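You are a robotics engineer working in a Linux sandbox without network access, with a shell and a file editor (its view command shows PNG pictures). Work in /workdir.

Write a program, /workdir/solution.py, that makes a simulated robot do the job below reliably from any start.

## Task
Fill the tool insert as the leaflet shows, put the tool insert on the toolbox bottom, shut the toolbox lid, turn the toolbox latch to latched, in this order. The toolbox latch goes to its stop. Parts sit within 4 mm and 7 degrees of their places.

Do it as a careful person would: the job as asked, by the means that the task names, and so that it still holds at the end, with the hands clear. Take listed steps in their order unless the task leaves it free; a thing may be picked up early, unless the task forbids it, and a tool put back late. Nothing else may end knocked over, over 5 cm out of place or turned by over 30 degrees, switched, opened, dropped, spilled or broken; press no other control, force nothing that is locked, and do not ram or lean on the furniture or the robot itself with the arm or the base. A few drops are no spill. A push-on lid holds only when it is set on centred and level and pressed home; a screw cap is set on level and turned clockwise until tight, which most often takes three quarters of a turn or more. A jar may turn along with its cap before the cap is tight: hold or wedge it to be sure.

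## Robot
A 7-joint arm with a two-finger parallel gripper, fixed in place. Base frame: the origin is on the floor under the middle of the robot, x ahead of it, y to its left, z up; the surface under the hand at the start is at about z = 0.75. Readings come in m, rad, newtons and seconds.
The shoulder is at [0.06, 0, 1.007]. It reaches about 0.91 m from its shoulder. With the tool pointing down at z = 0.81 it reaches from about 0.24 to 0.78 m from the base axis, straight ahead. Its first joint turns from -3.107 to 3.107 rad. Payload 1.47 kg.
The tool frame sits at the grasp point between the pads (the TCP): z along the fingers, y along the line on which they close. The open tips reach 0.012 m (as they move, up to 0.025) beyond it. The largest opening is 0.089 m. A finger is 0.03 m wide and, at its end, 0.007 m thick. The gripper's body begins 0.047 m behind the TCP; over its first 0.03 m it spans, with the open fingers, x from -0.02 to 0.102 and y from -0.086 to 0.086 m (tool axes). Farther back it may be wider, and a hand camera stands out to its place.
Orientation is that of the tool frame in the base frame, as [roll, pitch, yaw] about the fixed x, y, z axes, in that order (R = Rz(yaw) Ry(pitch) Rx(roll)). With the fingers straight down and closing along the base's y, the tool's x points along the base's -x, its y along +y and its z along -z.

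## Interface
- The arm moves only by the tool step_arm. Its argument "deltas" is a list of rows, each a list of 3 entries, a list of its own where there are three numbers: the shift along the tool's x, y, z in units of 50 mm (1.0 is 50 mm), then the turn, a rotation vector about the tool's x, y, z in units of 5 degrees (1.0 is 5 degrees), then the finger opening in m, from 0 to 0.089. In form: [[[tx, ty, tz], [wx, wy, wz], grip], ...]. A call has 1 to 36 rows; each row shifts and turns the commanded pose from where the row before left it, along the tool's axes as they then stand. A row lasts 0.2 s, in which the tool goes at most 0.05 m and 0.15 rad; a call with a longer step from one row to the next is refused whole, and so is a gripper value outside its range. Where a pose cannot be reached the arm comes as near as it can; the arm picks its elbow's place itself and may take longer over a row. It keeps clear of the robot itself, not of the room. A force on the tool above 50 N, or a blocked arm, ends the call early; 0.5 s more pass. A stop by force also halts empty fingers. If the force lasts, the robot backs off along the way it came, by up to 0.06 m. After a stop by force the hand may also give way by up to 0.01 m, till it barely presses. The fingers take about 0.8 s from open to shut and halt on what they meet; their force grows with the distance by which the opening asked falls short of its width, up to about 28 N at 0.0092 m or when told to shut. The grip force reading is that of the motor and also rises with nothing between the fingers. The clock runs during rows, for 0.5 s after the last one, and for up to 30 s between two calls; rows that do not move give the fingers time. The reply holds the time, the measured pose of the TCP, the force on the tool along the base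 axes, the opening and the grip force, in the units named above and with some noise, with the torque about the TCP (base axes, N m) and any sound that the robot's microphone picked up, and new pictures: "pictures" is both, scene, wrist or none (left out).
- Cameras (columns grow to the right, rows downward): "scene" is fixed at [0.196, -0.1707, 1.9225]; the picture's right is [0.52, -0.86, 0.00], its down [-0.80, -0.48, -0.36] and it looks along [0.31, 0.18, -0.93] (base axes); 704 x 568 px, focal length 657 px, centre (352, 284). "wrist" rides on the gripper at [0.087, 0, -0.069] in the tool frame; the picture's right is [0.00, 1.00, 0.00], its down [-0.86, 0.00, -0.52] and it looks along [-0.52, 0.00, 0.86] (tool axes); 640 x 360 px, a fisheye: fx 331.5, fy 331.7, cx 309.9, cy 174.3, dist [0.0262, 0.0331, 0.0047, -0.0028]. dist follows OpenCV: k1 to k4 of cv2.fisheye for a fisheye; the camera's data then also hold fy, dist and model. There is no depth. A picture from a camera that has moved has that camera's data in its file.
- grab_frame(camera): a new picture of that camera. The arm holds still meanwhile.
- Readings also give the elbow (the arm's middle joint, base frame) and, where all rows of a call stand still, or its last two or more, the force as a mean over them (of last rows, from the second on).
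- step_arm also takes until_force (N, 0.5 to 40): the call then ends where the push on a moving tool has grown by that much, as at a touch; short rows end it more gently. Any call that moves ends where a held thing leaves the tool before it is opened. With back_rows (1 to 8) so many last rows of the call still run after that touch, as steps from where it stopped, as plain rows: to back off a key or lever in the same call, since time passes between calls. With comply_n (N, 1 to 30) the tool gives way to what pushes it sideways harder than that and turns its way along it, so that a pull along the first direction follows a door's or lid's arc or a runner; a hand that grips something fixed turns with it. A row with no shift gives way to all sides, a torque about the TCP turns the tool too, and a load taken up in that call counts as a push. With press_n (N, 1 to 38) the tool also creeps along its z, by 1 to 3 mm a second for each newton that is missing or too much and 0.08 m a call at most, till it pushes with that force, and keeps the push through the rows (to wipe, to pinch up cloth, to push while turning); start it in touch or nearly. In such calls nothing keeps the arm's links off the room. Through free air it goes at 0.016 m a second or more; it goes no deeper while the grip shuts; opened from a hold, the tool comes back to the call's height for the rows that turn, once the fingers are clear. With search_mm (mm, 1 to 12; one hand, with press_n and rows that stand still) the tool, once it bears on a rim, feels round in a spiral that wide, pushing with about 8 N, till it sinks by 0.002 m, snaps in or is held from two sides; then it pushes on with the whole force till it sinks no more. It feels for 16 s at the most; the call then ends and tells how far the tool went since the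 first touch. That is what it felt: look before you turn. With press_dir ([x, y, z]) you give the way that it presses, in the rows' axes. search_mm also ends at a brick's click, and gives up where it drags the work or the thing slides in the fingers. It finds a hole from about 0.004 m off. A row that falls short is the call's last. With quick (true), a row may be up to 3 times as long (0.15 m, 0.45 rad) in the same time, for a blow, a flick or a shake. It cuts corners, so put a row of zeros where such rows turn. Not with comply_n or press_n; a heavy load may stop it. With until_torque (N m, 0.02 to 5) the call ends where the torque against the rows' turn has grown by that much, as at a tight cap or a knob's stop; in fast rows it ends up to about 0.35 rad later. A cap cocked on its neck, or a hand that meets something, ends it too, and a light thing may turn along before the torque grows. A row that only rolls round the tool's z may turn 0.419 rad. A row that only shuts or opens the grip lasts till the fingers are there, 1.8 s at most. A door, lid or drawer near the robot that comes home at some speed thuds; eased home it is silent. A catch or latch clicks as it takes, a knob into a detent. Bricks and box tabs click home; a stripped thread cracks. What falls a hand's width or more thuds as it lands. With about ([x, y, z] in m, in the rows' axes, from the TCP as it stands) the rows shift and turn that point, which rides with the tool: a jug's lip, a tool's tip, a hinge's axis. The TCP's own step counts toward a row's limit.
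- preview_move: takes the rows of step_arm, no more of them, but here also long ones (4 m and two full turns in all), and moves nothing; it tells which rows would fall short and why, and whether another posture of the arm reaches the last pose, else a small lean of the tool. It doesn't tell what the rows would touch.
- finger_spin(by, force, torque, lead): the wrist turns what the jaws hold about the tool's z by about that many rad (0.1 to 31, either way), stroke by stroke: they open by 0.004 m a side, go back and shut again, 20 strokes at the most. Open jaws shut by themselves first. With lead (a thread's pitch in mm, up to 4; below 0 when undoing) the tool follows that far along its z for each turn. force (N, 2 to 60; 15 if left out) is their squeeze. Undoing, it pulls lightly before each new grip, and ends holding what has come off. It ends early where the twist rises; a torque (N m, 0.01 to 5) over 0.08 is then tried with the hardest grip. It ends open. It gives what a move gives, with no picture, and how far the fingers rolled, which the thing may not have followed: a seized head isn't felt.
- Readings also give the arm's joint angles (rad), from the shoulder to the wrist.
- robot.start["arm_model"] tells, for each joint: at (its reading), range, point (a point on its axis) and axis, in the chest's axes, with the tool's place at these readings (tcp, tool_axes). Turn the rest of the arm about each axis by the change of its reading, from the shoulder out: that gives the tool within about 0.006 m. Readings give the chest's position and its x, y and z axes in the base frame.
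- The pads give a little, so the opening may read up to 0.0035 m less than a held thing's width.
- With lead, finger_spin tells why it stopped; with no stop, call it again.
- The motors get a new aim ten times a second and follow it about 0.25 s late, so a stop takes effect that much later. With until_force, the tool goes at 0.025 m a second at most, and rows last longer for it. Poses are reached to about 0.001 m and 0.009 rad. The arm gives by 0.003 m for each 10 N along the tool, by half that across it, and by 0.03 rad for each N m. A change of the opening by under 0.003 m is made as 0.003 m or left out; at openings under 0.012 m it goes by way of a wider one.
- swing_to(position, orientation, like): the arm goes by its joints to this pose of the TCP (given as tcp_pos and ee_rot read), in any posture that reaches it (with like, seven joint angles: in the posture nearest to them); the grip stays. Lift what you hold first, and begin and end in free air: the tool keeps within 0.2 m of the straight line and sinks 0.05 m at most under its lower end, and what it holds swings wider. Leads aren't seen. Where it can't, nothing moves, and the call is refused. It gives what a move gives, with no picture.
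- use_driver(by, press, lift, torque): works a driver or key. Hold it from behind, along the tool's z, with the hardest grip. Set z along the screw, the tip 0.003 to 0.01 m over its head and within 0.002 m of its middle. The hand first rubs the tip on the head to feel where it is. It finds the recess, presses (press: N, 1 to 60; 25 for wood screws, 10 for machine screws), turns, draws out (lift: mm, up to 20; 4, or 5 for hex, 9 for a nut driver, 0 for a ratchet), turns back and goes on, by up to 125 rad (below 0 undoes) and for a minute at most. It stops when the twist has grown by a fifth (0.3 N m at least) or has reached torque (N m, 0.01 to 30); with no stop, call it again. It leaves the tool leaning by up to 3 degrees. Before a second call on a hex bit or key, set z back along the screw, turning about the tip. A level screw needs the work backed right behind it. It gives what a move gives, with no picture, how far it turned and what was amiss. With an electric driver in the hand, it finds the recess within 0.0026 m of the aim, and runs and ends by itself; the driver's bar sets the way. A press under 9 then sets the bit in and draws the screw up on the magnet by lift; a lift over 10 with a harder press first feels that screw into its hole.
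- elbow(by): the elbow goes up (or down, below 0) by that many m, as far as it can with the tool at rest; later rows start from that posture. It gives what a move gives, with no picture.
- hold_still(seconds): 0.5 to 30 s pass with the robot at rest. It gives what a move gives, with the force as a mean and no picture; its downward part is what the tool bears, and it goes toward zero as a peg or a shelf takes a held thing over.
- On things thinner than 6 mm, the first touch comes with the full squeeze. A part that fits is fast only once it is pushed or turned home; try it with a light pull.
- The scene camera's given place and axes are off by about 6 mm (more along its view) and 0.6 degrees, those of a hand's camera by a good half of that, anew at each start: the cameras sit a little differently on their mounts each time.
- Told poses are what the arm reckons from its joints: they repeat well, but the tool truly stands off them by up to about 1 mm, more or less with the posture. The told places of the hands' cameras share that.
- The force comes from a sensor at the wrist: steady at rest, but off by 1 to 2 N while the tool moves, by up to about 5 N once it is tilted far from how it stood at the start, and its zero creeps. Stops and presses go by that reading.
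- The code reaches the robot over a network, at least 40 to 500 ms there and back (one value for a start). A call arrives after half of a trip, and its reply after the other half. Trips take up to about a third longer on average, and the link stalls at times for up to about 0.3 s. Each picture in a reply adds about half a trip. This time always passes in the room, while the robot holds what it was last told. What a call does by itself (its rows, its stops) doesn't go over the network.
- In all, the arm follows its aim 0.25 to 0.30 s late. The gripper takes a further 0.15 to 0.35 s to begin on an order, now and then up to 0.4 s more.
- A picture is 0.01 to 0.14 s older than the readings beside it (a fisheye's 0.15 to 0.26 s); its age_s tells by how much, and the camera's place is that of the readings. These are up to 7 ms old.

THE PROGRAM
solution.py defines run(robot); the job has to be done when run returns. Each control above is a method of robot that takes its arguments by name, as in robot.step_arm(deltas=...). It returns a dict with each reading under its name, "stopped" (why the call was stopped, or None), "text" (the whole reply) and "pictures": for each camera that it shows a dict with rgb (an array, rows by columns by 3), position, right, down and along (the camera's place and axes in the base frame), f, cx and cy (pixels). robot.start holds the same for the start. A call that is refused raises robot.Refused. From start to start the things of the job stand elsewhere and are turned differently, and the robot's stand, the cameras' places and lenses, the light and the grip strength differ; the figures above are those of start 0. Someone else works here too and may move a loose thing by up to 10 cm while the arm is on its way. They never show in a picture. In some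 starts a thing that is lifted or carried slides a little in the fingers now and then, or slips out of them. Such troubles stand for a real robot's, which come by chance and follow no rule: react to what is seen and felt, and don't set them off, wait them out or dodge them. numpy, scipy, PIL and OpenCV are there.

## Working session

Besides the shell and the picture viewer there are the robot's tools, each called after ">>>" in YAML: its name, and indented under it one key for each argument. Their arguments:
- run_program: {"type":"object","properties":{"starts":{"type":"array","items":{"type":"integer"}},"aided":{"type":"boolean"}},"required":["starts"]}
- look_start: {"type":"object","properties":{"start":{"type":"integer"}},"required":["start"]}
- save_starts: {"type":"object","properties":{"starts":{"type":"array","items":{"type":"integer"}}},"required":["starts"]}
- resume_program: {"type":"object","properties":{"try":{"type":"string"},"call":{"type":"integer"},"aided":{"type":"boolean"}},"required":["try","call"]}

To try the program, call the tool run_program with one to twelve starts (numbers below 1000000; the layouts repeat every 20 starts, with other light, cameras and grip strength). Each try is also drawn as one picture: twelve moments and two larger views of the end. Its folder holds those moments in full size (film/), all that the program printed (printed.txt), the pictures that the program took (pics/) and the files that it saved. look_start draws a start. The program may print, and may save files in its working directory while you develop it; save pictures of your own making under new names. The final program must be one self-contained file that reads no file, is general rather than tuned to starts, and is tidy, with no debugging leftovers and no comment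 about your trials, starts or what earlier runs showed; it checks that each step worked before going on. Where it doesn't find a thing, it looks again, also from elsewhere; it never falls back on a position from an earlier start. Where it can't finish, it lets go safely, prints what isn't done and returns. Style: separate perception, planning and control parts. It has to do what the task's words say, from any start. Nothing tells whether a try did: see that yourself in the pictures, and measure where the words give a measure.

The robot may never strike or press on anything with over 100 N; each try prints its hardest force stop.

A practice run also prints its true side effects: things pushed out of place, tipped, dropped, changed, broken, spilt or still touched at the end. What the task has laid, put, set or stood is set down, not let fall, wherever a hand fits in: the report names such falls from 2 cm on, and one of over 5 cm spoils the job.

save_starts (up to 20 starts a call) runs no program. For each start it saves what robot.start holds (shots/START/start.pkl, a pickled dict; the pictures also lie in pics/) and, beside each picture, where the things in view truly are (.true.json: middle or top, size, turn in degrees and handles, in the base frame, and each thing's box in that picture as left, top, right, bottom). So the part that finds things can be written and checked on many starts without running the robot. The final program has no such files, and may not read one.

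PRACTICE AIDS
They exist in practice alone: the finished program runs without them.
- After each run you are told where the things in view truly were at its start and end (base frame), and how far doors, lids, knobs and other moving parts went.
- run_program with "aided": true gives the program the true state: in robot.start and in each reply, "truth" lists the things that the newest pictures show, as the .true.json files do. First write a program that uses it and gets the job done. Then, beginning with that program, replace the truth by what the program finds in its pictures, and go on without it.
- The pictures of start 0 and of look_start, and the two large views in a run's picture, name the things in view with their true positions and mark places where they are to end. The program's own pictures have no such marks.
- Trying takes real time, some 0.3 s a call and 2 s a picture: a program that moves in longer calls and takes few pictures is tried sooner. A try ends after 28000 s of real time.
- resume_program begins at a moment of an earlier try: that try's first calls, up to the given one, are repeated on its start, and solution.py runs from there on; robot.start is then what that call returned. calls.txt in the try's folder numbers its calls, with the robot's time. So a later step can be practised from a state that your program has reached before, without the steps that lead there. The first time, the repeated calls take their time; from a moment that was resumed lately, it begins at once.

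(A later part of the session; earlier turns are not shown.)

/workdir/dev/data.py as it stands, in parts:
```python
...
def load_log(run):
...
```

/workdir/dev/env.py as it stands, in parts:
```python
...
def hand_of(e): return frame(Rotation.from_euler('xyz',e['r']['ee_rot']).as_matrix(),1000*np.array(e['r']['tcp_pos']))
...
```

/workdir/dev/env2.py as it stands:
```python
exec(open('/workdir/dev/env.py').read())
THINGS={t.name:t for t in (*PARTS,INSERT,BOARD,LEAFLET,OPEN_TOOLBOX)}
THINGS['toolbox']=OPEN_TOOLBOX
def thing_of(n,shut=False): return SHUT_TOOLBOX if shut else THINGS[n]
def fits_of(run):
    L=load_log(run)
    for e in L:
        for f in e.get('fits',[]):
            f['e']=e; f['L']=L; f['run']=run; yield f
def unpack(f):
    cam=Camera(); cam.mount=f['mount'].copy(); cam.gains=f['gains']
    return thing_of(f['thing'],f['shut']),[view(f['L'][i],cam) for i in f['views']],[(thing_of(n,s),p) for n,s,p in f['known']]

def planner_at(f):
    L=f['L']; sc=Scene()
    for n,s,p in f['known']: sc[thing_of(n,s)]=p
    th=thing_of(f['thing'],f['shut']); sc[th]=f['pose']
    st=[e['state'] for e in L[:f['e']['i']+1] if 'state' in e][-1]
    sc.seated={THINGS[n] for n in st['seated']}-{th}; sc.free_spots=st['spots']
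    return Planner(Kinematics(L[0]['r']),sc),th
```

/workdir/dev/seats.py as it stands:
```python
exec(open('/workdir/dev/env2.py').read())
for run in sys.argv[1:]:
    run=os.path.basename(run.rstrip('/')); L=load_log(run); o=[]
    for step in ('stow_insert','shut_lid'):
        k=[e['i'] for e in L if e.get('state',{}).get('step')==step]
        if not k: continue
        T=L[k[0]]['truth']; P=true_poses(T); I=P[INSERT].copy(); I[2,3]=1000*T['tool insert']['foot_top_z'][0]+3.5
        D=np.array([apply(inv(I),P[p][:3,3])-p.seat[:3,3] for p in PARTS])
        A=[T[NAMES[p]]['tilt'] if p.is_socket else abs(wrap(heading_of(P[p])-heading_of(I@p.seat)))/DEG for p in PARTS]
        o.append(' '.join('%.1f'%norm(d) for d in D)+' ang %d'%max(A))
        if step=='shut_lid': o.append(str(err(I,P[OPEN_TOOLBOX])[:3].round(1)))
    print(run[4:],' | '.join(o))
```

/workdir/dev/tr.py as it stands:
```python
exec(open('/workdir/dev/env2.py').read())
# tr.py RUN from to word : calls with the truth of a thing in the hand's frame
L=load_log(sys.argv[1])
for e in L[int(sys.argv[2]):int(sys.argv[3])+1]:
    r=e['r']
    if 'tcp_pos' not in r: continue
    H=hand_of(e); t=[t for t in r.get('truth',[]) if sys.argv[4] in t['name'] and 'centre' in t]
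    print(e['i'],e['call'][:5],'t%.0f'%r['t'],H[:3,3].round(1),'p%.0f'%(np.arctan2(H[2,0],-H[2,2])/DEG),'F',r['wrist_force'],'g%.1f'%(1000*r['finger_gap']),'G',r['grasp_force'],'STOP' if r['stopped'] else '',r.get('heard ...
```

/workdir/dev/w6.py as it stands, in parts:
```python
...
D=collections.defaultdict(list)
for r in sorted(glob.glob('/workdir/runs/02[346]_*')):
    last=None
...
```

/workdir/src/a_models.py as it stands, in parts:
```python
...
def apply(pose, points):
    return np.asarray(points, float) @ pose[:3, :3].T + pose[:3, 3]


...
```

>>> run_program:
  starts: [146,147,149,153,159,143,154,142]
  aided: true

```text
start 146: the program ran to its end; ended at 981 s after 378 calls; force stops 0; side effects: none; picture: runs/027_start146/film.png
truly, at the start (base frame, m): tool insert middle [0.529, 0.008, 0.782], turned -83.0 degrees; big cross-head screwdriver middle [0.491, -0.21, 0.76], turned -78.0 degrees; mains tester screwdriver middle [0.619, -0.248, 0.756], turned -73.0 degrees; slim flat screwdriver middle [0.489, -0.421, 0.755], turned 45.0 degrees; slim cross-head screwdriver middle [0.631, -0.493, 0.755], turned 39.0 degrees; red wrench socket middle [0.698, 0.005, 0.771], turned -90.0 degrees; yellow wrench socket middle [0.642, 0.051, 0.771], turned -90.0 degrees; green wrench socket middle [0.698, -0.041, 0.771], turned -90.0 degrees; white wrench socket middle [0.631, -0.039, 0.771], turned -110.0 degrees; pink wrench socket middle [0.642, 0.005, 0.771], turned -90.0 degrees; toolbox bottom top [0.566, 0.331, 0.754], turned -63.0 degrees; toolbox lid middle [0.696, 0.398, 0.897], turned to 120.0 degrees (shut 0.0, open 120.0); toolbox latch middle [0.507, 0.301, 0.81], turned to 160.0 degrees (shut 0.0, open 160.0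); left tray link middle [0.553, 0.471, 0.851], turned to 120.0 degrees (shut 0.0, open 120.0); toolbox tray middle [0.648, 0.378, 0.866], turned to 120.0 degrees (shut 0.0, open 120.0); toolbox middle [0.573, 0.335, 0.797], turned -63.0 degrees
truly, at the end (base frame, m): toolbox lid middle [0.574, 0.344, 0.871], turned to -0.0 degrees (shut 0.0, open 120.0); toolbox latch middle [0.502, 0.307, 0.846], turned to -0.0 degrees (shut 0.0, open 160.0); toolbox handle middle [0.6, 0.357, 0.88], turned to -0.0 degrees (shut 0.0, open 90.0); toolbox middle [0.572, 0.342, 0.797], turned -63.0 degrees
truly, parts that move: toolbox lid turns from 0 (shut) to 120 (open) degrees: 120 at the start, -0 to 120 on the way, -0 at the end; toolbox latch turns from 0 (shut) to 160 (open) degrees: 160 at the start, -0 to 160 on the way, -0 at the end; left tray link turns from 0 (shut) to 120 (open) degrees: 120 at the start, -0 to 120 on the way, -0 at the end; toolbox tray turns from 0 (shut) to 120 (open) degrees: 120 at the start, -0 to 120 on the way, -0 at the end; right tray link turns from 0 (shut) to 120 (open) degrees: 120 at the start, -0 to 120 on the way, -0 at the end; tester flag label turns from 0 (shut) to 170 (open) degrees: 4 at the start, -3.8 to 4.1 on the way, -3.4 at the end; toolbox handle turns from 0 (shut) to 90 (open) degrees: -0 at the start, -0 to -0 on the way, -0 at the end
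Done.

start 147: the program ran to its end; ended at 1456 s after 532 calls; force stops 0; side effects: none; picture: runs/027_start147/film.png
truly, at the start (base frame, m): tool insert middle [0.596, -0.009, 0.782], turned -92.0 degrees; big cross-head screwdriver middle [0.515, -0.226, 0.76], turned -79.0 degrees; mains tester screwdriver middle [0.664, -0.267, 0.756], turned -40.0 degrees; slim flat screwdriver middle [0.535, -0.403, 0.755], turned 78.0 degrees; slim cross-head screwdriver middle [0.674, -0.452, 0.755], turned 71.0 degrees; red wrench socket middle [0.763, -0.005, 0.771], turned -124.0 degrees; yellow wrench socket middle [0.692, 0.051, 0.771], turned -90.0 degrees; green wrench socket middle [0.748, -0.041, 0.771], turned -90.0 degrees; white wrench socket middle [0.692, -0.041, 0.771], turned -90.0 degrees; purple wrench socket middle [0.748, 0.051, 0.771], turned -90.0 degrees; pink wrench socket middle [0.706, 0.021, 0.771], turned -3.0 degrees; toolbox bottom top [0.627, 0.293, 0.754], turned -107.0 degrees; toolbox lid middle [0.767, 0.251, 0.897], turned to 120.0 degrees (shut 0.0, open 120.0); toolbox latch middle [0.564, 0.312, 0.81], turned to 160.0 degrees (shut 0.0, open 160.0)
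truly, at the end (base frame, m): toolbox lid middle [0.638, 0.288, 0.871], turned to -0.0 degrees (shut 0.0, open 120.0); toolbox latch middle [0.561, 0.311, 0.846], turned to -0.0 degrees (shut 0.0, open 160.0); toolbox handle middle [0.666, 0.279, 0.88], turned to -0.0 degrees (shut 0.0, open 90.0); toolbox middle [0.635, 0.288, 0.797], turned -107.0 degrees
truly, parts that move: toolbox lid turns from 0 (shut) to 120 (open) degrees: 120 at the start, -0 to 120 on the way, -0 at the end; toolbox latch turns from 0 (shut) to 160 (open) degrees: 160 at the start, -0 to 160 on the way, -0 at the end; right tray link turns from 0 (shut) to 120 (open) degrees: 120 at the start, -0 to 120 on the way, -0 at the end; toolbox tray turns from 0 (shut) to 120 (open) degrees: 120 at the start, -0 to 120 on the way, -0 at the end; tester flag label turns from 0 (shut) to 170 (open) degrees: 4 at the start, -4.9 to 4.1 on the way, -4.1 at the end; left tray link turns from 0 (shut) to 120 (open) degrees: 120 at the start, 120 to 120 on the way, 120 at the end; toolbox handle turns from 0 (shut) to 90 (open) degrees: -0 at the start, -0 to -0 on the way, -0 at the end
Setback: the views of the tool insert don't agree
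Setback: the green socket slipped out of the fingers
Setback: the green socket slipped out of the fingers
Setback: the hand was stopped on its way
Setback: the hand was stopped on its way
Setback: the hand was stopped on its way
Done.

start 149: the program ran to its end; ended at 1057 s after 377 calls; force stops 0; side effects: none; picture: runs/027_start149/film.png
truly, at the start (base frame, m): tool insert middle [0.578, -0.099, 0.782], turned -83.0 degrees; big cross-head screwdriver middle [0.538, -0.32, 0.76], turned -72.0 degrees; mains tester screwdriver middle [0.627, -0.327, 0.756], turned -76.0 degrees; slim flat screwdriver middle [0.587, -0.49, 0.755], turned 89.0 degrees; slim cross-head screwdriver middle [0.538, -0.539, 0.755], turned 71.0 degrees; red wrench socket middle [0.749, -0.086, 0.771], turned -116.0 degrees; yellow wrench socket middle [0.692, -0.049, 0.771], turned -90.0 degrees; green wrench socket middle [0.748, -0.141, 0.771], turned -90.0 degrees; white wrench socket middle [0.692, -0.141, 0.771], turned -90.0 degrees; purple wrench socket middle [0.748, -0.049, 0.771], turned -90.0 degrees; pink wrench socket middle [0.692, -0.095, 0.771], turned -90.0 degrees; toolbox bottom top [0.633, 0.23, 0.754], turned -118.0 degrees; toolbox lid middle [0.761, 0.16, 0.897], turned to 120.0 degrees (shut 0.0, open 120.0); toolbox latch middle [0.574, 0.261, 0.81], turned to 160.0 degrees (shut 0.0, open 160.0)
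truly, at the end (base frame, m): toolbox lid middle [0.643, 0.226, 0.871], turned to -0.0 degrees (shut 0.0, open 120.0); toolbox latch middle [0.571, 0.266, 0.846], turned to -0.0 degrees (shut 0.0, open 160.0); toolbox handle middle [0.668, 0.212, 0.88], turned to -0.0 degrees (shut 0.0, open 90.0); toolbox middle [0.64, 0.228, 0.797], turned -119.0 degrees
truly, parts that move: toolbox lid turns from 0 (shut) to 120 (open) degrees: 120 at the start, -0 to 120 on the way, -0 at the end; toolbox latch turns from 0 (shut) to 160 (open) degrees: 160 at the start, -0 to 160 on the way, -0 at the end; toolbox tray turns from 0 (shut) to 120 (open) degrees: 120 at the start, -0 to 120 on the way, -0 at the end; right tray link turns from 0 (shut) to 120 (open) degrees: 120 at the start, 120 to 120 on the way, 120 at the end; tester flag label turns from 0 (shut) to 170 (open) degrees: 4 at the start, -2.5 to 4.1 on the way, -2.3 at the end; toolbox handle turns from 0 (shut) to 90 (open) degrees: 0.1 at the start, -0 to 0.1 on the way, -0 at the end; left tray link turns from 0 (shut) to 120 (open) degrees: 120 at the start, -0 to 120 on the way, -0 at the end
Done.

start 153: the program ran to its end; ended at 975 s after 385 calls; force stops 0; side effects: none; picture: runs/027_start153/film.png
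truly, at the start (base frame, m): tool insert middle [0.538, 0.008, 0.782], turned -83.0 degrees; big cross-head screwdriver middle [0.496, -0.227, 0.76], turned -80.0 degrees; mains tester screwdriver middle [0.599, -0.238, 0.756], turned -50.0 degrees; slim flat screwdriver middle [0.503, -0.404, 0.755], turned 63.0 degrees; slim cross-head screwdriver middle [0.634, -0.46, 0.755], turned 69.0 degrees; red wrench socket middle [0.698, 0.005, 0.771], turned -90.0 degrees; yellow wrench socket middle [0.642, 0.051, 0.771], turned -90.0 degrees; green wrench socket middle [0.698, -0.041, 0.771], turned -90.0 degrees; white wrench socket middle [0.642, -0.041, 0.771], turned -90.0 degrees; purple wrench socket middle [0.671, 0.047, 0.771], turned 91.0 degrees; pink wrench socket middle [0.668, 0.015, 0.771], turned -7.0 degrees; toolbox bottom top [0.563, 0.324, 0.754], turned -94.0 degrees; toolbox lid middle [0.709, 0.313, 0.897], turned to 120.0 degrees (shut 0.0, open 120.0); toolbox latch middle [0.498, 0.329, 0.81], turned to 160.0 degrees (shut 0.0, open 160.0); right tray link middle [0.606, 0.191, 0.851], turned to 120.0 degrees (shut 0.0, open 120.0)
truly, at the end (base frame, m): toolbox lid middle [0.577, 0.327, 0.871], turned to -0.0 degrees (shut 0.0, open 120.0); toolbox latch middle [0.496, 0.334, 0.846], turned to -0.0 degrees (shut 0.0, open 160.0); toolbox handle middle [0.606, 0.325, 0.88], turned to -0.0 degrees (shut 0.0, open 90.0); toolbox middle [0.574, 0.328, 0.797], turned -95.0 degrees
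truly, parts that move: toolbox lid turns from 0 (shut) to 120 (open) degrees: 120 at the start, -0 to 120 on the way, -0 at the end; toolbox latch turns from 0 (shut) to 160 (open) degrees: 160 at the start, -0 to 160 on the way, -0 at the end; right tray link turns from 0 (shut) to 120 (open) degrees: 120 at the start, 120 to 120 on the way, 120 at the end; toolbox tray turns from 0 (shut) to 120 (open) degrees: 120 at the start, -0 to 120 on the way, -0 at the end; tester flag label turns from 0 (shut) to 170 (open) degrees: 4 at the start, -5.6 to 4.1 on the way, -5.2 at the end; left tray link turns from 0 (shut) to 120 (open) degrees: 120 at the start, -0 to 120 on the way, -0 at the end; toolbox handle turns from 0 (shut) to 90 (open) degrees: -0 at the start, -0 to -0 on the way, -0 at the end
Done.

start 159: the program ran to its end; ended at 1231 s after 431 calls; force stops 0; side effects: none; picture: runs/027_start159/film.png
truly, at the start (base frame, m): tool insert middle [0.585, -0.029, 0.782], turned -90.0 degrees; big cross-head screwdriver middle [0.517, -0.246, 0.76], turned -58.0 degrees; mains tester screwdriver middle [0.672, -0.228, 0.756], turned -67.0 degrees; slim flat screwdriver middle [0.654, -0.358, 0.755], turned -22.0 degrees; slim cross-head screwdriver middle [0.577, -0.507, 0.755], turned 2.0 degrees; red wrench socket middle [0.671, -0.083, 0.771], turned 169.0 degrees; yellow wrench socket middle [0.692, 0.001, 0.771], turned -90.0 degrees; green wrench socket middle [0.748, -0.091, 0.771], turned -90.0 degrees; white wrench socket middle [0.707, -0.083, 0.771], turned 32.0 degrees; purple wrench socket middle [0.748, 0.001, 0.771], turned -90.0 degrees; pink wrench socket middle [0.651, -0.046, 0.759], turned 89.0 degrees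; toolbox bottom top [0.623, 0.271, 0.754], turned -99.0 degrees; toolbox lid middle [0.767, 0.247, 0.897], turned to 120.0 degrees (shut 0.0, open 120.0); toolbox latch middle [0.558, 0.281, 0.81], turned to 160.0 degrees (shut 0.0, open 160.0); toolbox tray middle [0.717, 0.26, 0.866], turned to 120.0 degrees (shut 0.0, open 120.0); right tray link middle [0.655, 0.134, 0.851], turned to 120.0 degrees (shut 0.0, open 120.0)
truly, at the end (base frame, m): toolbox lid middle [0.636, 0.275, 0.871], turned to -0.0 degrees (shut 0.0, open 120.0); toolbox latch middle [0.555, 0.288, 0.846], turned to -0.0 degrees (shut 0.0, open 160.0); toolbox handle middle [0.664, 0.27, 0.88], turned to -0.0 degrees (shut 0.0, open 90.0); toolbox middle [0.632, 0.275, 0.797], turned -100.0 degrees
truly, parts that move: toolbox lid turns from 0 (shut) to 120 (open) degrees: 120 at the start, 0 to 120 on the way, -0 at the end; toolbox latch turns from 0 (shut) to 160 (open) degrees: 160 at the start, -0 to 160 on the way, -0 at the end; toolbox tray turns from 0 (shut) to 120 (open) degrees: 120 at the start, 0 to 120 on the way, -0 at the end; right tray link turns from 0 (shut) to 120 (open) degrees: 120 at the start, -0 to 120 on the way, -0 at the end; tester flag label turns from 0 (shut) to 170 (open) degrees: 4 at the start, -4.9 to 4.1 on the way, -4.4 at the end; left tray link turns from 0 (shut) to 120 (open) degrees: 120 at the start, -0 to 120 on the way, -0 at the end; toolbox handle turns from 0 (shut) to 90 (open) degrees: -0 at the start, -0 to -0 on the way, -0 at the end
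Setback: the fingers didn't get hold of the slim cross-head screwdriver
Done.

start 143: the program ran to its end; ended at 977 s after 352 calls; force stops 0; side effects: none; picture: runs/027_start143/film.png
truly, at the start (base frame, m): tool insert middle [0.483, 0.042, 0.782], turned -57.0 degrees; big cross-head screwdriver middle [0.461, -0.176, 0.76], turned -68.0 degrees; mains tester screwdriver middle [0.545, -0.186, 0.756], turned -84.0 degrees; slim flat screwdriver middle [0.45, -0.411, 0.755], turned 95.0 degrees; slim cross-head screwdriver middle [0.611, -0.429, 0.755], turned 17.0 degrees; red wrench socket middle [0.698, 0.005, 0.771], turned -90.0 degrees; yellow wrench socket middle [0.642, 0.051, 0.771], turned -90.0 degrees; green wrench socket middle [0.667, -0.004, 0.771], turned -146.0 degrees; white wrench socket middle [0.655, -0.042, 0.771], turned -169.0 degrees; purple wrench socket middle [0.693, 0.036, 0.771], turned -134.0 degrees; pink wrench socket middle [0.627, 0.012, 0.771], turned -157.0 degrees; toolbox bottom top [0.551, 0.337, 0.754], turned -74.0 degrees; toolbox lid middle [0.691, 0.377, 0.897], turned to 120.0 degrees (shut 0.0, open 120.0); toolbox latch middle [0.487, 0.319, 0.81], turned to 160.0 degrees (shut 0.0, open 160.0); right tray link middle [0.638, 0.226, 0.851], turned to 120.0 degrees (shut 0.0, open 120.0)
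truly, at the end (base frame, m): toolbox lid middle [0.566, 0.34, 0.871], turned to -0.0 degrees (shut 0.0, open 120.0); toolbox latch middle [0.487, 0.318, 0.846], turned to -0.0 degrees (shut 0.0, open 160.0); toolbox handle middle [0.594, 0.347, 0.88], turned to -0.0 degrees (shut 0.0, open 90.0); toolbox middle [0.563, 0.339, 0.797], turned -75.0 degrees
truly, parts that move: toolbox lid turns from 0 (shut) to 120 (open) degrees: 120 at the start, -0 to 120 on the way, -0 at the end; toolbox latch turns from 0 (shut) to 160 (open) degrees: 160 at the start, 0 to 160 on the way, -0 at the end; right tray link turns from 0 (shut) to 120 (open) degrees: 120 at the start, -0 to 120 on the way, -0 at the end; toolbox tray turns from 0 (shut) to 120 (open) degrees: 120 at the start, -0 to 120 on the way, -0 at the end; tester flag label turns from 0 (shut) to 170 (open) degrees: 4 at the start, -6.7 to 4.1 on the way, -6.3 at the end; left tray link turns from 0 (shut) to 120 (open) degrees: 120 at the start, 120 to 120 on the way, 120 at the end; toolbox handle turns from 0 (shut) to 90 (open) degrees: -0 at the start, -0 to -0 on the way, -0 at the end
Done.

start 154: the program ran to its end; ended at 979 s after 377 calls; force stops 0; side effects: none; picture: runs/027_start154/film.png
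truly, at the start (base frame, m): tool insert middle [0.584, 0.093, 0.782], turned -87.0 degrees; big cross-head screwdriver middle [0.532, -0.142, 0.76], turned -73.0 degrees; mains tester screwdriver middle [0.656, -0.136, 0.756], turned -55.0 degrees; slim flat screwdriver middle [0.621, -0.27, 0.755], turned -157.0 degrees; slim cross-head screwdriver middle [0.542, -0.349, 0.755], turned 12.0 degrees; red wrench socket middle [0.729, 0.118, 0.771], turned -15.0 degrees; yellow wrench socket middle [0.699, 0.154, 0.771], turned -93.0 degrees; green wrench socket middle [0.751, 0.059, 0.771], turned -93.0 degrees; white wrench socket middle [0.695, 0.062, 0.771], turned -93.0 degrees; purple wrench socket middle [0.755, 0.151, 0.771], turned -93.0 degrees; pink wrench socket middle [0.697, 0.108, 0.771], turned -93.0 degrees; toolbox bottom top [0.639, 0.391, 0.754], turned -97.0 degrees; toolbox lid middle [0.784, 0.373, 0.897], turned to 120.0 degrees (shut 0.0, open 120.0); toolbox latch middle [0.574, 0.399, 0.81], turned to 160.0 degrees (shut 0.0, open 160.0)
truly, at the end (base frame, m): toolbox lid middle [0.65, 0.391, 0.871], turned to -0.0 degrees (shut 0.0, open 120.0); toolbox latch middle [0.569, 0.4, 0.846], turned to -0.0 degrees (shut 0.0, open 160.0); toolbox handle middle [0.679, 0.388, 0.88], turned to -0.0 degrees (shut 0.0, open 90.0); toolbox middle [0.647, 0.391, 0.797], turned -96.0 degrees
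truly, parts that move: toolbox lid turns from 0 (shut) to 120 (open) degrees: 120 at the start, -0 to 120 on the way, -0 at the end; toolbox latch turns from 0 (shut) to 160 (open) degrees: 160 at the start, -0 to 160 on the way, -0 at the end; right tray link turns from 0 (shut) to 120 (open) degrees: 120 at the start, 120 to 120 on the way, 120 at the end; toolbox tray turns from 0 (shut) to 120 (open) degrees: 120 at the start, -0 to 120 on the way, -0 at the end; tester flag label turns from 0 (shut) to 170 (open) degrees: 4 at the start, -8.3 to 4.1 on the way, -8.1 at the end; left tray link turns from 0 (shut) to 120 (open) degrees: 120 at the start, -0 to 120 on the way, -0 at the end; toolbox handle turns from 0 (shut) to 90 (open) degrees: -0 at the start, -0 to -0 on the way, -0 at the end
Done.

start 142: the program ran to its end; ended at 1269 s after 416 calls; force stops 0; side effects: none; picture: runs/027_start142/film.png
truly, at the start (base frame, m): tool insert middle [0.527, 0.045, 0.782], turned 90.0 degrees; big cross-head screwdriver middle [0.502, -0.182, 0.76], turned -93.0 degrees; mains tester screwdriver middle [0.574, -0.19, 0.756], turned -73.0 degrees; slim flat screwdriver middle [0.459, -0.279, 0.755], turned 94.0 degrees; slim cross-head screwdriver middle [0.585, -0.398, 0.755], turned 35.0 degrees; red wrench socket middle [0.698, 0.055, 0.771], turned -90.0 degrees; yellow wrench socket middle [0.656, 0.046, 0.771], turned -173.0 degrees; green wrench socket middle [0.719, 0.009, 0.771], turned 134.0 degrees; white wrench socket middle [0.623, 0.022, 0.771], turned -10.0 degrees; purple wrench socket middle [0.74, 0.102, 0.758], turned 91.0 degrees; pink wrench socket middle [0.673, 0.085, 0.771], turned 21.0 degrees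; toolbox lid middle [0.732, 0.359, 0.897], turned to 120.0 degrees (shut 0.0, open 120.0); toolbox latch middle [0.524, 0.396, 0.81], turned to 160.0 degrees (shut 0.0, open 160.0)
truly, at the end (base frame, m): toolbox lid middle [0.601, 0.377, 0.871], turned to -0.0 degrees (shut 0.0, open 120.0); toolbox latch middle [0.521, 0.391, 0.846], turned to -0.0 degrees (shut 0.0, open 160.0); toolbox handle middle [0.629, 0.372, 0.88], turned to -0.0 degrees (shut 0.0, open 90.0); toolbox middle [0.598, 0.378, 0.797], turned -100.0 degrees
truly, parts that move: toolbox lid turns from 0 (shut) to 120 (open) degrees: 120 at the start, -0 to 120 on the way, -0 at the end; toolbox latch turns from 0 (shut) to 160 (open) degrees: 160 at the start, -0 to 160 on the way, -0 at the end; right tray link turns from 0 (shut) to 120 (open) degrees: 120 at the start, -0 to 120 on the way, -0 at the end; toolbox tray turns from 0 (shut) to 120 (open) degrees: 120 at the start, -0 to 120 on the way, -0 at the end; tester flag label turns from 0 (shut) to 170 (open) degrees: 4 at the start, -5.1 to 4.1 on the way, -4.4 at the end; left tray link turns from 0 (shut) to 120 (open) degrees: 120 at the start, 120 to 120 on the way, 120 at the end; toolbox handle turns from 0 (shut) to 90 (open) degrees: -0 at the start, -0 to -0 on the way, -0 at the end
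Done.
```

```bash
cd /workdir; python dev/seats.py runs/027_*; sed -i 's/02\[346\]_/027_/' dev/w6.py; python dev/w6.py | cut -c1-420; for s in 147 159; do echo "--- $s"; grep -v '^   #' runs/027_start$s/p.txt | grep "== take\|== put\|SETBACK" | sed 's/== //; s/screwdriver//g; s/socket//g' | tr '\n' ';' | cut -c1-1500; echo; done
```

```text
start142 2.2 0.7 0.9 0.7 1.0 1.4 1.6 1.2 1.1 2.1 ang 0 | 2.7 1.0 1.7 1.1 0.7 0.8 0.6 0.4 0.8 0.6 ang 0 | [2.  0.3 6.5]
start143 2.3 0.8 0.5 0.6 1.1 1.1 0.8 0.8 0.8 0.8 ang 0 | 2.2 1.0 0.7 0.9 0.9 0.7 0.6 0.9 0.7 1.2 ang 0 | [ 1.9 -0.6  6.5]
start146 1.6 0.8 0.7 0.8 0.9 0.7 0.8 0.9 1.1 0.8 ang 0 | 1.7 0.8 1.4 1.0 1.1 0.6 0.9 0.9 1.2 0.8 ang 0 | [ 2.2 -0.   6.5]
start147 2.3 1.4 1.2 0.6 0.9 1.4 1.2 1.1 0.8 1.5 ang 0 | 1.7 1.9 1.4 1.8 1.1 1.3 1.2 0.7 1.4 1.6 ang 1 | [ 2.2 -0.4  6.5]
start149 2.2 1.9 1.0 0.9 1.0 0.9 0.8 0.9 0.8 0.9 ang 0 | 1.8 1.0 1.0 1.4 0.8 0.6 0.8 0.4 1.0 0.6 ang 1 | [ 1.4 -0.4  6.5]
start153 2.0 0.8 0.7 0.8 0.9 0.7 1.4 0.9 0.8 1.0 ang 0 | 1.7 1.6 1.0 1.5 1.6 1.3 1.0 1.0 0.9 1.2 ang 0 | [2.9 1.2 6.5]
start154 2.7 0.9 0.8 0.8 1.0 1.0 1.0 0.7 0.7 0.8 ang 0 | 2.6 1.5 1.0 1.1 0.8 1.0 0.5 0.6 0.6 0.9 ang 0 | [ 3.1 -0.6  6.5]
start159 2.1 1.0 1.4 1.4 1.0 1.5 1.1 1.2 0.8 1.1 ang 0 | 1.7 0.7 1.3 1.2 0.7 0.6 0.9 0.3 0.6 0.4 ang 0 | [3.  0.5 6.5]
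big cross- 8 tips [3.4  4.72 5.45 5.67 7.5 ] gap [27.2  27.43 27.6  27.6  27.6 ]
     [(7.5, 27.6, 0.0, 3.0, 0.0, '147', 62.0, 10.3), (5.9, 27.6, 10.0, 3.0, 0.0, '154', 38.0, 10.3), (5.6, 27.6, 10.0, 3.0, 0.0, '146', 36.0, 10.3), (5.5, 27.6, 10.0, 3.0, 0.0, '153', 36.0, 10.3), (5.4, 27.5, 10.0, 3.0, 0.0, '143', 34.0, 10.3), (5.0, 27.6, 10.0, 3.0, 0.0, '159', 38.0, 10.3), (3.9, 27.2, 10.0, 3.0, 0.0, '149', 36.0, 10.3), (3.4, 27.2, 10.0, 3.0, 0.0, '142', 36.0, 10.3)]
   slips []
slim flat  8 tips [0.3  0.95 1.4  1.65 1.8 ] gap [12. 12. 12. 12. 12.]
     [(1.8, 12.0, 30.0, 0.0, 0.0, '149', 60.0, 5.4), (1.8, 12.0, 0.0, 0.0, 0.0, '159', 62.0, 5.4), (1.6, 12.0, 0.0, 0.0, 0.0, '143', 56.0, 5.4), (1.6, 12.0, 0.0, 0.0, 0.0, '142', 60.0, 5.4), (1.2, 12.0, 0.0, 0.0, 0.0, '146', 62.0, 5.4), (1.1, 12.0, 30.0, 0.0, 0.0, '147', 88.0, 5.4), (0.5, 12.0, 0.0, 0.0, 0.0, '154', 64.0, 5.4), (0.3, 12.0, 0.0, 0.0, 0.0, '153', 62.0, 5.4)]
   slips []
slim cross 8 tips [0.7  1.6  1.8  2.17 4.  ] gap [10.4 11.5 12.  12.  12. ]
     [(4.0, 12.0, 10.0, 3.0, 0.0, '159', 97.0, 5.3), (3.0, 11.2, 10.0, 16.0, 0.0, '149', 84.0, 5.3), (1.9, 10.4, 11.0, 33.0, 0.0, '153', 86.0, 5.3), (1.8, 12.0, 0.0, 3.0, 0.0, '154', 90.0, 5.3), (1.8, 12.0, 0.0, 2.0, 0.0, '143', 80.0, 5.3), (1.7, 12.0, 0.0, 3.0, 0.0, '142', 82.0, 5.3), (1.3, 11.6, 31.0, 2.0, 0.0, '147', 112.0, 5.1), (0.7, 12.0, 10.0, 5.0, 0.0, '146', 89.0, 5.3)]
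   slips []
mains test 8 tips [0.6  0.78 0.9  1.35 2.7 ] gap [15.2  15.2  15.2  15.22 15.3 ]
     [(2.7, 15.3, 10.0, 2.0, 0.0, '146', 113.0, 6.5), (1.5, 15.3, 10.0, 3.0, 0.0, '154', 116.0, 6.5), (1.3, 15.2, 10.0, 2.0, 0.0, '143', 106.0, 6.5), (1.0, 15.2, 10.0, 2.0, 0.0, '147', 134.0, 6.5), (0.8, 15.2, 10.0, 2.0, 0.0, '159', 119.0, 6.5), (0.8, 15.2, 10.0, 2.0, 0.0, '149', 108.0, 6.5), (0.7, 15.2, 10.0, 2.0, 0.0, '153', 110.0, 6.5), (0.6, 15.2, 10.0, 2.0, 0.0, '142', 106.0, 6.5)]
   slips []
green sock 12 []
yellow soc 8 []
red socket 8 []
pink socke 10 []
purple soc 10 []
white sock 8 []
--- 147
take_stock  @0 ;!! SETBACK the views of the tool insert don't agree @22;take_stock  @24 ;take big cross-head   @54 ;put  @63 big cross-head ;take slim flat   @80 ;put  @89 slim flat ;take slim cross-head   @104 ;put  @113 slim cross-head ;take mains tester  @126 ;put  @135 mains tester;take green   @150 ;put  @161 green ;!! SETBACK the green  slipped out of the fingers @163;take green   @174 ;put  @183 green ;!! SETBACK the green  slipped out of the fingers @184;take green   @190 ;put  @199 green ;take green   @215 ;put  @226 green ;take green   @240 ;put  @249 green ;take yellow   @266 ;put  @275 yellow ;take red   @290 ;put  @299 red ;take pink   @312 ;put  @323 pink ;take purple   @342 ;put  @351 purple ;take white   @365 ;put  @374 white ;take tool insert  @403 ;put  @412 tool insert;!! SETBACK the hand was stopped on its way @416;put_aside  @416 tool insert;put  @416 tool insert;!! SETBACK the hand was stopped on its way @422;put  @423 tool insert;!! SETBACK the hand was stopped on its way @428;put  @429 tool insert;!! SETBACK the hand was stopped on its way @434;take tool insert  @454 ;put  @463 tool insert;

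--- 159
take_stock  @0 ;take big cross-head   @30 ;put  @39 big cross-head ;take slim flat   @54 ;put  @63 slim flat ;take slim cross-head   @76 ;!! SETBACK the fingers didn't get hold of the slim cross-head  @83;take slim cross-head   @89 ;put  @98 slim cross-head ;take mains tester  @111 ;put  @120 mains tester;take green   @135 ;put  @144 green ;take yellow   @161 ;put  @170 yellow ;take red   @185 ;put  @194 red ;take pink   @211 ;put  @220 pink ;take pink   @234 ;put  @245 pink ;take pink   @259 ;put  @268 pink ;take purple   @283 ;put  @292 purple ;take white   @305 ;put  @314 white ;take tool insert  @351 ;put  @360 tool insert;
```

```bash
cd /workdir && python dev/tr.py 027_start147 408 437 "tool insert" | cut -c1-190; grep -v '^   #' runs/027_start147/p.txt | awk '/== take tool insert  @403/,/== take tool insert  @454/' | cut -c1-120 | grep -v "track_i .*sock\|track_i .*cross\|track_i .*flat\|track_i mains"
```

```text
408 step_ t1095 [555.6 -20.7 842.8] p0 F [-0.1, 0.2, 0.8] g19.6 G 0.1   (array([565.,  32., 782.]), array([  0.9, -53.6,  60.7]), 0)
409 step_ t1099 [554.1 -20.3 817.6] p0 F [-0.3, 0.5, 1.0] g19.6 G 0.0   (array([565.,  32., 782.]), array([  2.5, -53.4,  35.5]), 0)
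410 step_ t1101 [554.  -20.2 817.6] p0 F [0.0, 0.8, 0.9] g12.0 G 27.7   (array([564.,  31., 782.]), array([  1.8, -52.1,  35.6]), 0)
411 step_ t1103 [554.  -20.2 817.6] p0 F [-0.4, 0.8, 0.8] g12.0 G 28.0   (array([564.,  31., 782.]), array([  1.8, -52.1,  35.6]), 0)
412 step_ t1109 [551.3 -19.6 967.2] p0 F [-0.5, 0.1, -2.5] g12.0 G 28.0   (array([565.,  31., 917.]), array([  5.5, -52.3,  50. ]), 7)
413 step_ t1122 [ 630.7  190.4 1032.6] p0 F [-0.2, 0.2, -2.4] g12.0 G 28.1   (array([580., 187., 975.]), array([  4.5, -50.6,  57.6]), 7)
414 step_ t1130 [639.1 345.3 971.4] p0 F [0.1, 0.3, -2.5] g12.0 G 27.9   (array([619., 298., 914.]), array([  5.6, -51. ,  57.5]), 7)
415 step_ t1132 [639.1 345.2 971.6] p0 F [0.1, 0.3, -2.5] g12.0 G 27.9   (array([619., 298., 914.]), array([  5.6, -50.9,  57.7]), 7)
416 step_ t1136 [639.3 344.2 924.7] p0 F [0.3, 0.3, -0.9] g12.0 G 27.9 STOP  (array([618., 295., 871.]), array([  5.9, -53.2,  53.8]), 8)
417 step_ t1149 [ 614.5  127.3 1026.8] p0 F [0.3, 0.4, -2.3] g12.0 G 27.9   (array([569., 154., 972.]), array([  5.7, -52.3,  54.9]), 8)
418 step_ t1162 [555.6 -19.9 886.2] p0 F [0.0, 0.2, -2.7] g12.0 G 27.6   (array([570.,  31., 832.]), array([  5.9, -52.6,  54.2]), 8)
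419 step_ t1163 [555.8 -20.  886.6] p0 F [-0.1, 0.1, -2.7] g12.0 G 27.5   (array([570.,  31., 832.]), array([  5.7, -52.6,  54.6]), 8)
420 step_ t1167 [556.1 -20.5 843.4] p0 F [-0.3, -0.4, -0.8] g12.0 G 27.8   (array([570.,  31., 789.]), array([  5.5, -52.7,  54.7]), 8)
421 step_ t1168 [556.  -20.3 843.4] p0 F [0.0, -0.3, -0.7] g12.0 G 28.2   (array([570.,  31., 789.]), array([  5.5, -52.6,  54.7]), 8)
422 step_ t1171 [555.8 -20.1 842.4] p0 F [0.3, -0.4, -1.0] g12.0 G 27.7 STOP  (array([570.,  31., 788.]), array([  5.8, -52.6,  54.5]), 7)
423 step_ t1172 [555.8 -20.2 865. ] p0 F [0.1, -0.2, -2.3] g12.0 G 27.8   (array([569.,  31., 811.]), array([  4.8, -52.7,  54. ]), 7)
424 step_ t1174 [554.7 -19.9 887.6] p0 F [-0.1, 0.2, -2.4] g12.0 G 27.5   (array([569.,  31., 833.]), array([  5.4, -52.8,  54.4]), 7)
425 step_ t1175 [554.6 -19.9 887.2] p0 F [-0.1, 0.3, -2.3] g12.0 G 27.8   (array([569.,  31., 833.]), array([  5.5, -52.8,  54. ]), 7)
426 step_ t1179 [554.8 -19.8 843. ] p0 F [-0.3, 0.2, -2.1] g12.0 G 27.9   (array([569.,  31., 789.]), array([  5.4, -52.5,  53.9]), 7)
427 step_ t1181 [554.6 -19.7 842.9] p0 F [-0.1, 0.1, -1.7] g12.0 G 27.7   (array([569.,  31., 789.]), array([  5.5, -52.4,  54. ]), 7)
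428 step_ t1183 [554.8 -19.7 841.4] p-0 F [0.1, 0.8, -1.0] g12.0 G 28.1 STOP  (array([568.,  31., 787.]), array([  4.9, -52.2,  54.4]), 6)
429 step_ t1185 [554.4 -19.5 866. ] p-0 F [0.0, 0.0, -2.3] g12.0 G 27.7   (array([568.,  32., 812.]), array([  4.9, -53.1,  53.9]), 7)
430 step_ t1186 [554.3 -19.8 887.9] p-0 F [-0.2, 0.0, -2.4] g12.0 G 27.7   (array([568.,  31., 834.]), array([  5.1, -52.5,  53.8]), 7)
431 step_ t1188 [554.2 -19.7 887.6] p-0 F [-0.1, 0.0, -2.4] g12.0 G 27.9   (array([568.,  31., 833.]), array([  5.2, -52.4,  54.5]), 7)
432 step_ t1192 [554.7 -20.1 843.2] p-0 F [-0.1, -0.3, -2.3] g12.0 G 28.6   (array([568.,  31., 789.]), array([  4.6, -52.7,  54.1]), 7)
433 step_ t1193 [554.7 -20.1 843.5] p-0 F [-0.1, -0.3, -2.2] g12.0 G 28.1   (array([568.,  31., 789.]), array([  4.6, -52.7,  54.4]), 7)
434 step_ t1196 [554.3 -19.7 841.3] p-0 F [0.3, 0.0, -1.5] g12.0 G 28.1 STOP  (array([568.,  31., 787.]), array([  5.3, -52.2,  54.4]), 6)
435 step_ t1197 [553.8 -19.5 841.6] p0 F [0.3, -0.1, -1.5] g12.0 G 28.1 STOP  (array([567.,  31., 787.]), array([  4.5, -51.9,  54.7]), 6)
436 step_ t1199 [554.4 -19.4 841.6] p0 F [0.0, 0.0, 0.9] g16.3 G 0.1   (array([570.,  31., 782.]), array([  6.9, -52.2,  59.7]), 0)
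437 step_ t1200 [554.4 -19.4 841.5] p0 F [-0.1, 0.0, 0.8] g24.3 G 0.1   (array([570.,  31., 782.]), array([  6.9, -52.2,  59.6]), 0)
== take tool insert  @403 
  fit keep_up tool inser ok [90] c0.84 s0.0 [-0.3  0.6 -0.   0.  -0.   0.2]
  fit keep_up tool inser ok [77] c0.70 s0.0 [ 0.7 -1.1 -0.   0.  -0.  -0. ]
  fit track_i tool inser ok [71] c0.79 s0.0 [-0.3  0.3 -0.2 -0.   0.1 -0.2]
== put  @412 tool insert
  fit track_i tool inser FAIL [22] c0.29 s0.0 [-0.5 -0.1 -0.3  0.3  0.3 -0.8]
  fit fit_amo tool inser FAIL [34] c0.67 s0.0 [ 0.7 -0.4 -0.3  0.6 -0.1  1.1]
  fit keep_up open toolb ok [79] c0.00 s0.0 [ 0.2 -0.5 -0.  -0.   0.  -0.1]
!! SETBACK the hand was stopped on its way @416
== put_aside  @416 tool insert
== back_off  @416 tool insert
== put  @416 tool insert
  fit track_i tool inser FAIL [21] c0.11 s0.0 [-0.8 -0.5 -0.7  0.6 -0.2 -0.6]
  fit fit_amo tool inser FAIL [45] c0.62 s0.0 [ 0.5  0.3  1.  -0.3  0.3  0.1]
  fit track_i tool inser FAIL [21] c0.15 s0.0 [-0.9 -0.1 -0.3  0.2  0.3 -1.2]
  fit fit_amo tool inser FAIL [48] c0.61 s0.0 [1.  0.  0.5 0.1 0.7 0.2]
!! SETBACK the hand was stopped on its way @422
== back_off  @422 tool insert
== put  @423 tool insert
  fit track_i tool inser FAIL [21] c0.13 s0.0 [-1.4  0.5  0.6 -0.4 -0.5 -1. ]
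  fit fit_amo tool inser FAIL [49] c0.64 s0.0 [ 0.1  0.3  1.8 -0.5  0.1 -0. ]
  fit track_i tool inser FAIL [21] c0.09 s0.0 [-1.8  0.2  0.  -0.1 -0.7 -1.4]
  fit fit_amo tool inser ok [50] c0.71 s0.0 [-0.9  0.5  1.8 -0.7 -0.9  0. ]
!! SETBACK the hand was stopped on its way @428
== back_off  @428 tool insert
== put  @429 tool insert
  fit track_i tool inser FAIL [18] c0.12 s0.0 [-1.8 -0.4 -0.7  0.4 -1.4 -0.6]
  fit fit_amo tool inser ok [56] c0.66 s0.0 [ 0.8  0.2  1.5 -0.3  0.7 -0.1]
  fit track_i tool inser FAIL [22] c0.07 s0.0 [-1.9  0.4  0.6 -0.4 -0.8 -1.4]
  fit fit_amo tool inser ok [55] c0.67 s0.0 [ 0.8  0.1  1.6 -0.3  0.6 -0. ]
!! SETBACK the hand was stopped on its way @434
== back_off  @436 
== stow_insert  @438 
== find open toolbox @438 
  fit locate open toolb ok [88 91] c0.86 s0.3 [ 0.   0.3 -0.   0.  -0.   0.1]
== fill_insert  @442 
== find tool insert @442 
  fit locate tool inser FAIL [30 35] c0.41 s1.5 [-0.6 -0.6 -0.   0.   0.  -0.3]
  detect tool inser [75 75] c0.53 s0.5 [570.1  30.8 753.5] -100/0 1.1s
  fit locate tool inser ok [88 89] c0.66 s0.4 [ 0.2 -0.  -0.   0.   0.  -0. ]
  fit locate tool inser ok [96 91] c0.91 s0.3 [-0.5  0.2 -0.   0.   0.  -0. ]
  fit track_i yellow soc ok [81 80] c0.77 s0.6 [-1.  -0.3 -1.3  0.   0.   0. ]
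  fit track_i purple soc ok [79 80] c0.73 s0.9 [ 0.6 -0.2  0.7  0.   0.   0. ]
== take tool insert  @454 
```

```bash
cd /workdir && cat > dev/w9.py <<'E'
exec(open('/workdir/dev/env2.py').read())
import glob
# motion of the insert in the fingers, per carry
n=0
for r in sorted(glob.glob('/workdir/runs/0[12]*_start*')):
    if int(r[14:17])<16: continue
    try: L=load_log(r[14:])
    except Exception: continue
    ref=None; tr=[]
    for e in L:
        q=e['r']
        if 'tcp_pos' not in q: continue
        t=[t for t in q.get('truth',[]) if t['name']=='tool insert']
        held=t and q['grasp_force']>15 and 0.009<q['finger_gap']<0.014 and 'handles' in t[0] and norm(np.array(t[0]['handles'][0])-q['tcp_pos'])<0.045
        if held: tr.append((e['i'],apply(inv(hand_of(e)),1000*np.array(t[0]['handles'][0]))[2],t[0]['tilt']))
        elif tr:
            n+=1; z=np.array([x[1] for x in tr]); 
            if z.max()-z[0]>2.5 or max(x[2] for x in tr)>2: print(r[14:],[(i,round(a-z[0]),b) for i,a,b in tr[:9]])
            tr=[]
print(n,'carries')
E
python dev/w9.py; cat dev/slides.py | head -30
```

```text
019_start60 [(280, 0, 0), (281, 0, 0), (282, 0, 0), (283, 4, 1), (284, 4, 1), (285, 4, 1), (286, 4, 0), (287, 4, 0), (288, 3, 0)]
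020_start68 [(302, 0, 0), (303, 0, 0), (304, 0, 0), (305, 0, 1), (306, 0, 1), (307, 0, 1), (308, 0, 1), (309, 0, 3), (310, 0, 3)]
023_start81 [(287, 0, 0), (288, 0, 0), (289, 0, 0), (290, 0, 0), (291, 6, 1), (292, 5, 1), (293, 5, 1), (294, 5, 2), (295, 5, 2)]
023_start90 [(285, 0, 0), (286, 0, 0), (287, 0, 0), (288, 0, 0), (289, 0, 0), (290, 0, 0), (291, 0, 3), (292, -1, 3), (293, -1, 2)]
024_start115 [(346, 0, 0), (347, 0, 0), (348, 0, 0), (349, 4, 1), (350, 5, 1), (351, 4, 1), (352, 5, 0), (353, 5, 0), (354, 4, 0)]
024_start91 [(325, 0, 0), (326, 0, 0), (327, 0, 0), (328, 3, 0), (329, 3, 0), (330, 3, 0), (331, 3, 1), (332, 3, 1), (333, 3, 1)]
024_start98 [(293, 0, 0), (294, 0, 0), (295, 0, 0), (296, 0, 0), (297, 6, 0), (298, 11, 1), (299, 11, 1), (300, 11, 1), (301, 12, 0)]
025_start119 [(261, 0, 0), (262, 0, 0), (263, 0, 0), (264, 2, 1), (265, 3, 0), (266, 3, 0), (267, 3, 1), (268, 2, 1), (269, 3, 1)]
026_start119 [(407, 0, 0), (408, 0, 0), (409, 0, 0), (410, 1, 0), (411, 0, 0), (412, 0, 0), (413, 8, 1), (414, 7, 1), (415, 7, 0)]
026_start126 [(387, 0, 0), (388, 0, 0), (389, 0, 0), (390, 7, 1), (391, 7, 1), (392, 7, 1), (393, 7, 1), (394, 7, 1), (395, 7, 1)]
026_start88 [(312, 0, 0), (313, 0, 0), (314, 5, 0), (315, 5, 1), (316, 5, 1), (317, 4, 1), (318, 4, 1), (319, 4, 1), (320, 4, 1)]
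027_start147 [(410, 0, 0), (411, 0, 0), (412, 14, 7), (413, 19, 7), (414, 19, 7), (415, 19, 7), (416, 19, 8), (417, 19, 8), (418, 19, 8)]
027_start153 [(315, 0, 0), (316, 0, 0), (317, 0, 0), (318, 3, 0), (319, 3, 0), (320, 3, 0), (321, 3, 2), (322, 3, 2), (323, 3, 1)]
243 carries
exec(open('/workdir/dev/env2.py').read())
import collections
E=collections.defaultdict(list)
for run in sys.argv[1:]:
    run=os.path.basename(run.rstrip('/')); prev=None
    for f in fits_of(run):
        if f['who']!='check_hold': continue
        th=thing_of(f['thing']); H=hand_of(f['e']); t=[t for t in f['e']['r'].get('truth',[]) if t['name']==NAMES.get(th,th.name)]
        if not t: continue
        c=apply(inv(H),1000*np.array(t[0]['centre'])); resting=f['leeway'][0]<1.6 and f['e']['tag'].startswith('take')
        est=apply(inv(H),(f['pose'] if f['ok'] else f['guess'])@np.array([0,0,0,1.])[:4].T if 0 else (f['pose'] if f['ok'] else f['guess'])[:3,3])
        if th is INSERT: est=apply(inv(H)@(f['pose'] if f['ok'] else f['guess']),(0,0,28.5))
        if resting: c0,t0,e0=c,t[0]['tilt'],est-c
        elif prev is not None and (norm(c-prev[0])>2.2 or not f['ok']):
            print(run[4:],f['e']['i'],th.name[:10],'from',prev[0].round(0),'by',(c-prev[0]).round(1),'down',(-H[2,:3]).round(1),'tilt',prev[1],t[0]['tilt'],'ok' if f['ok'] else 'FAIL',np.round(f['support'],2),'gap %.1f'%(1000*f['e']['r']['finger_gap'])) if (norm(c-prev[0])>2.2 or prev[2]) else 0
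        if f['ok'] and norm(c-c0)<2.2: E[th.name[:10],resting].append(est-c)
        prev=c,t[0]['tilt'],f['ok']
for k in sorted(E): print(k,len(E[k]),np.mean(E[k],0).round(1),np.std(E[k],0).round(1))
```

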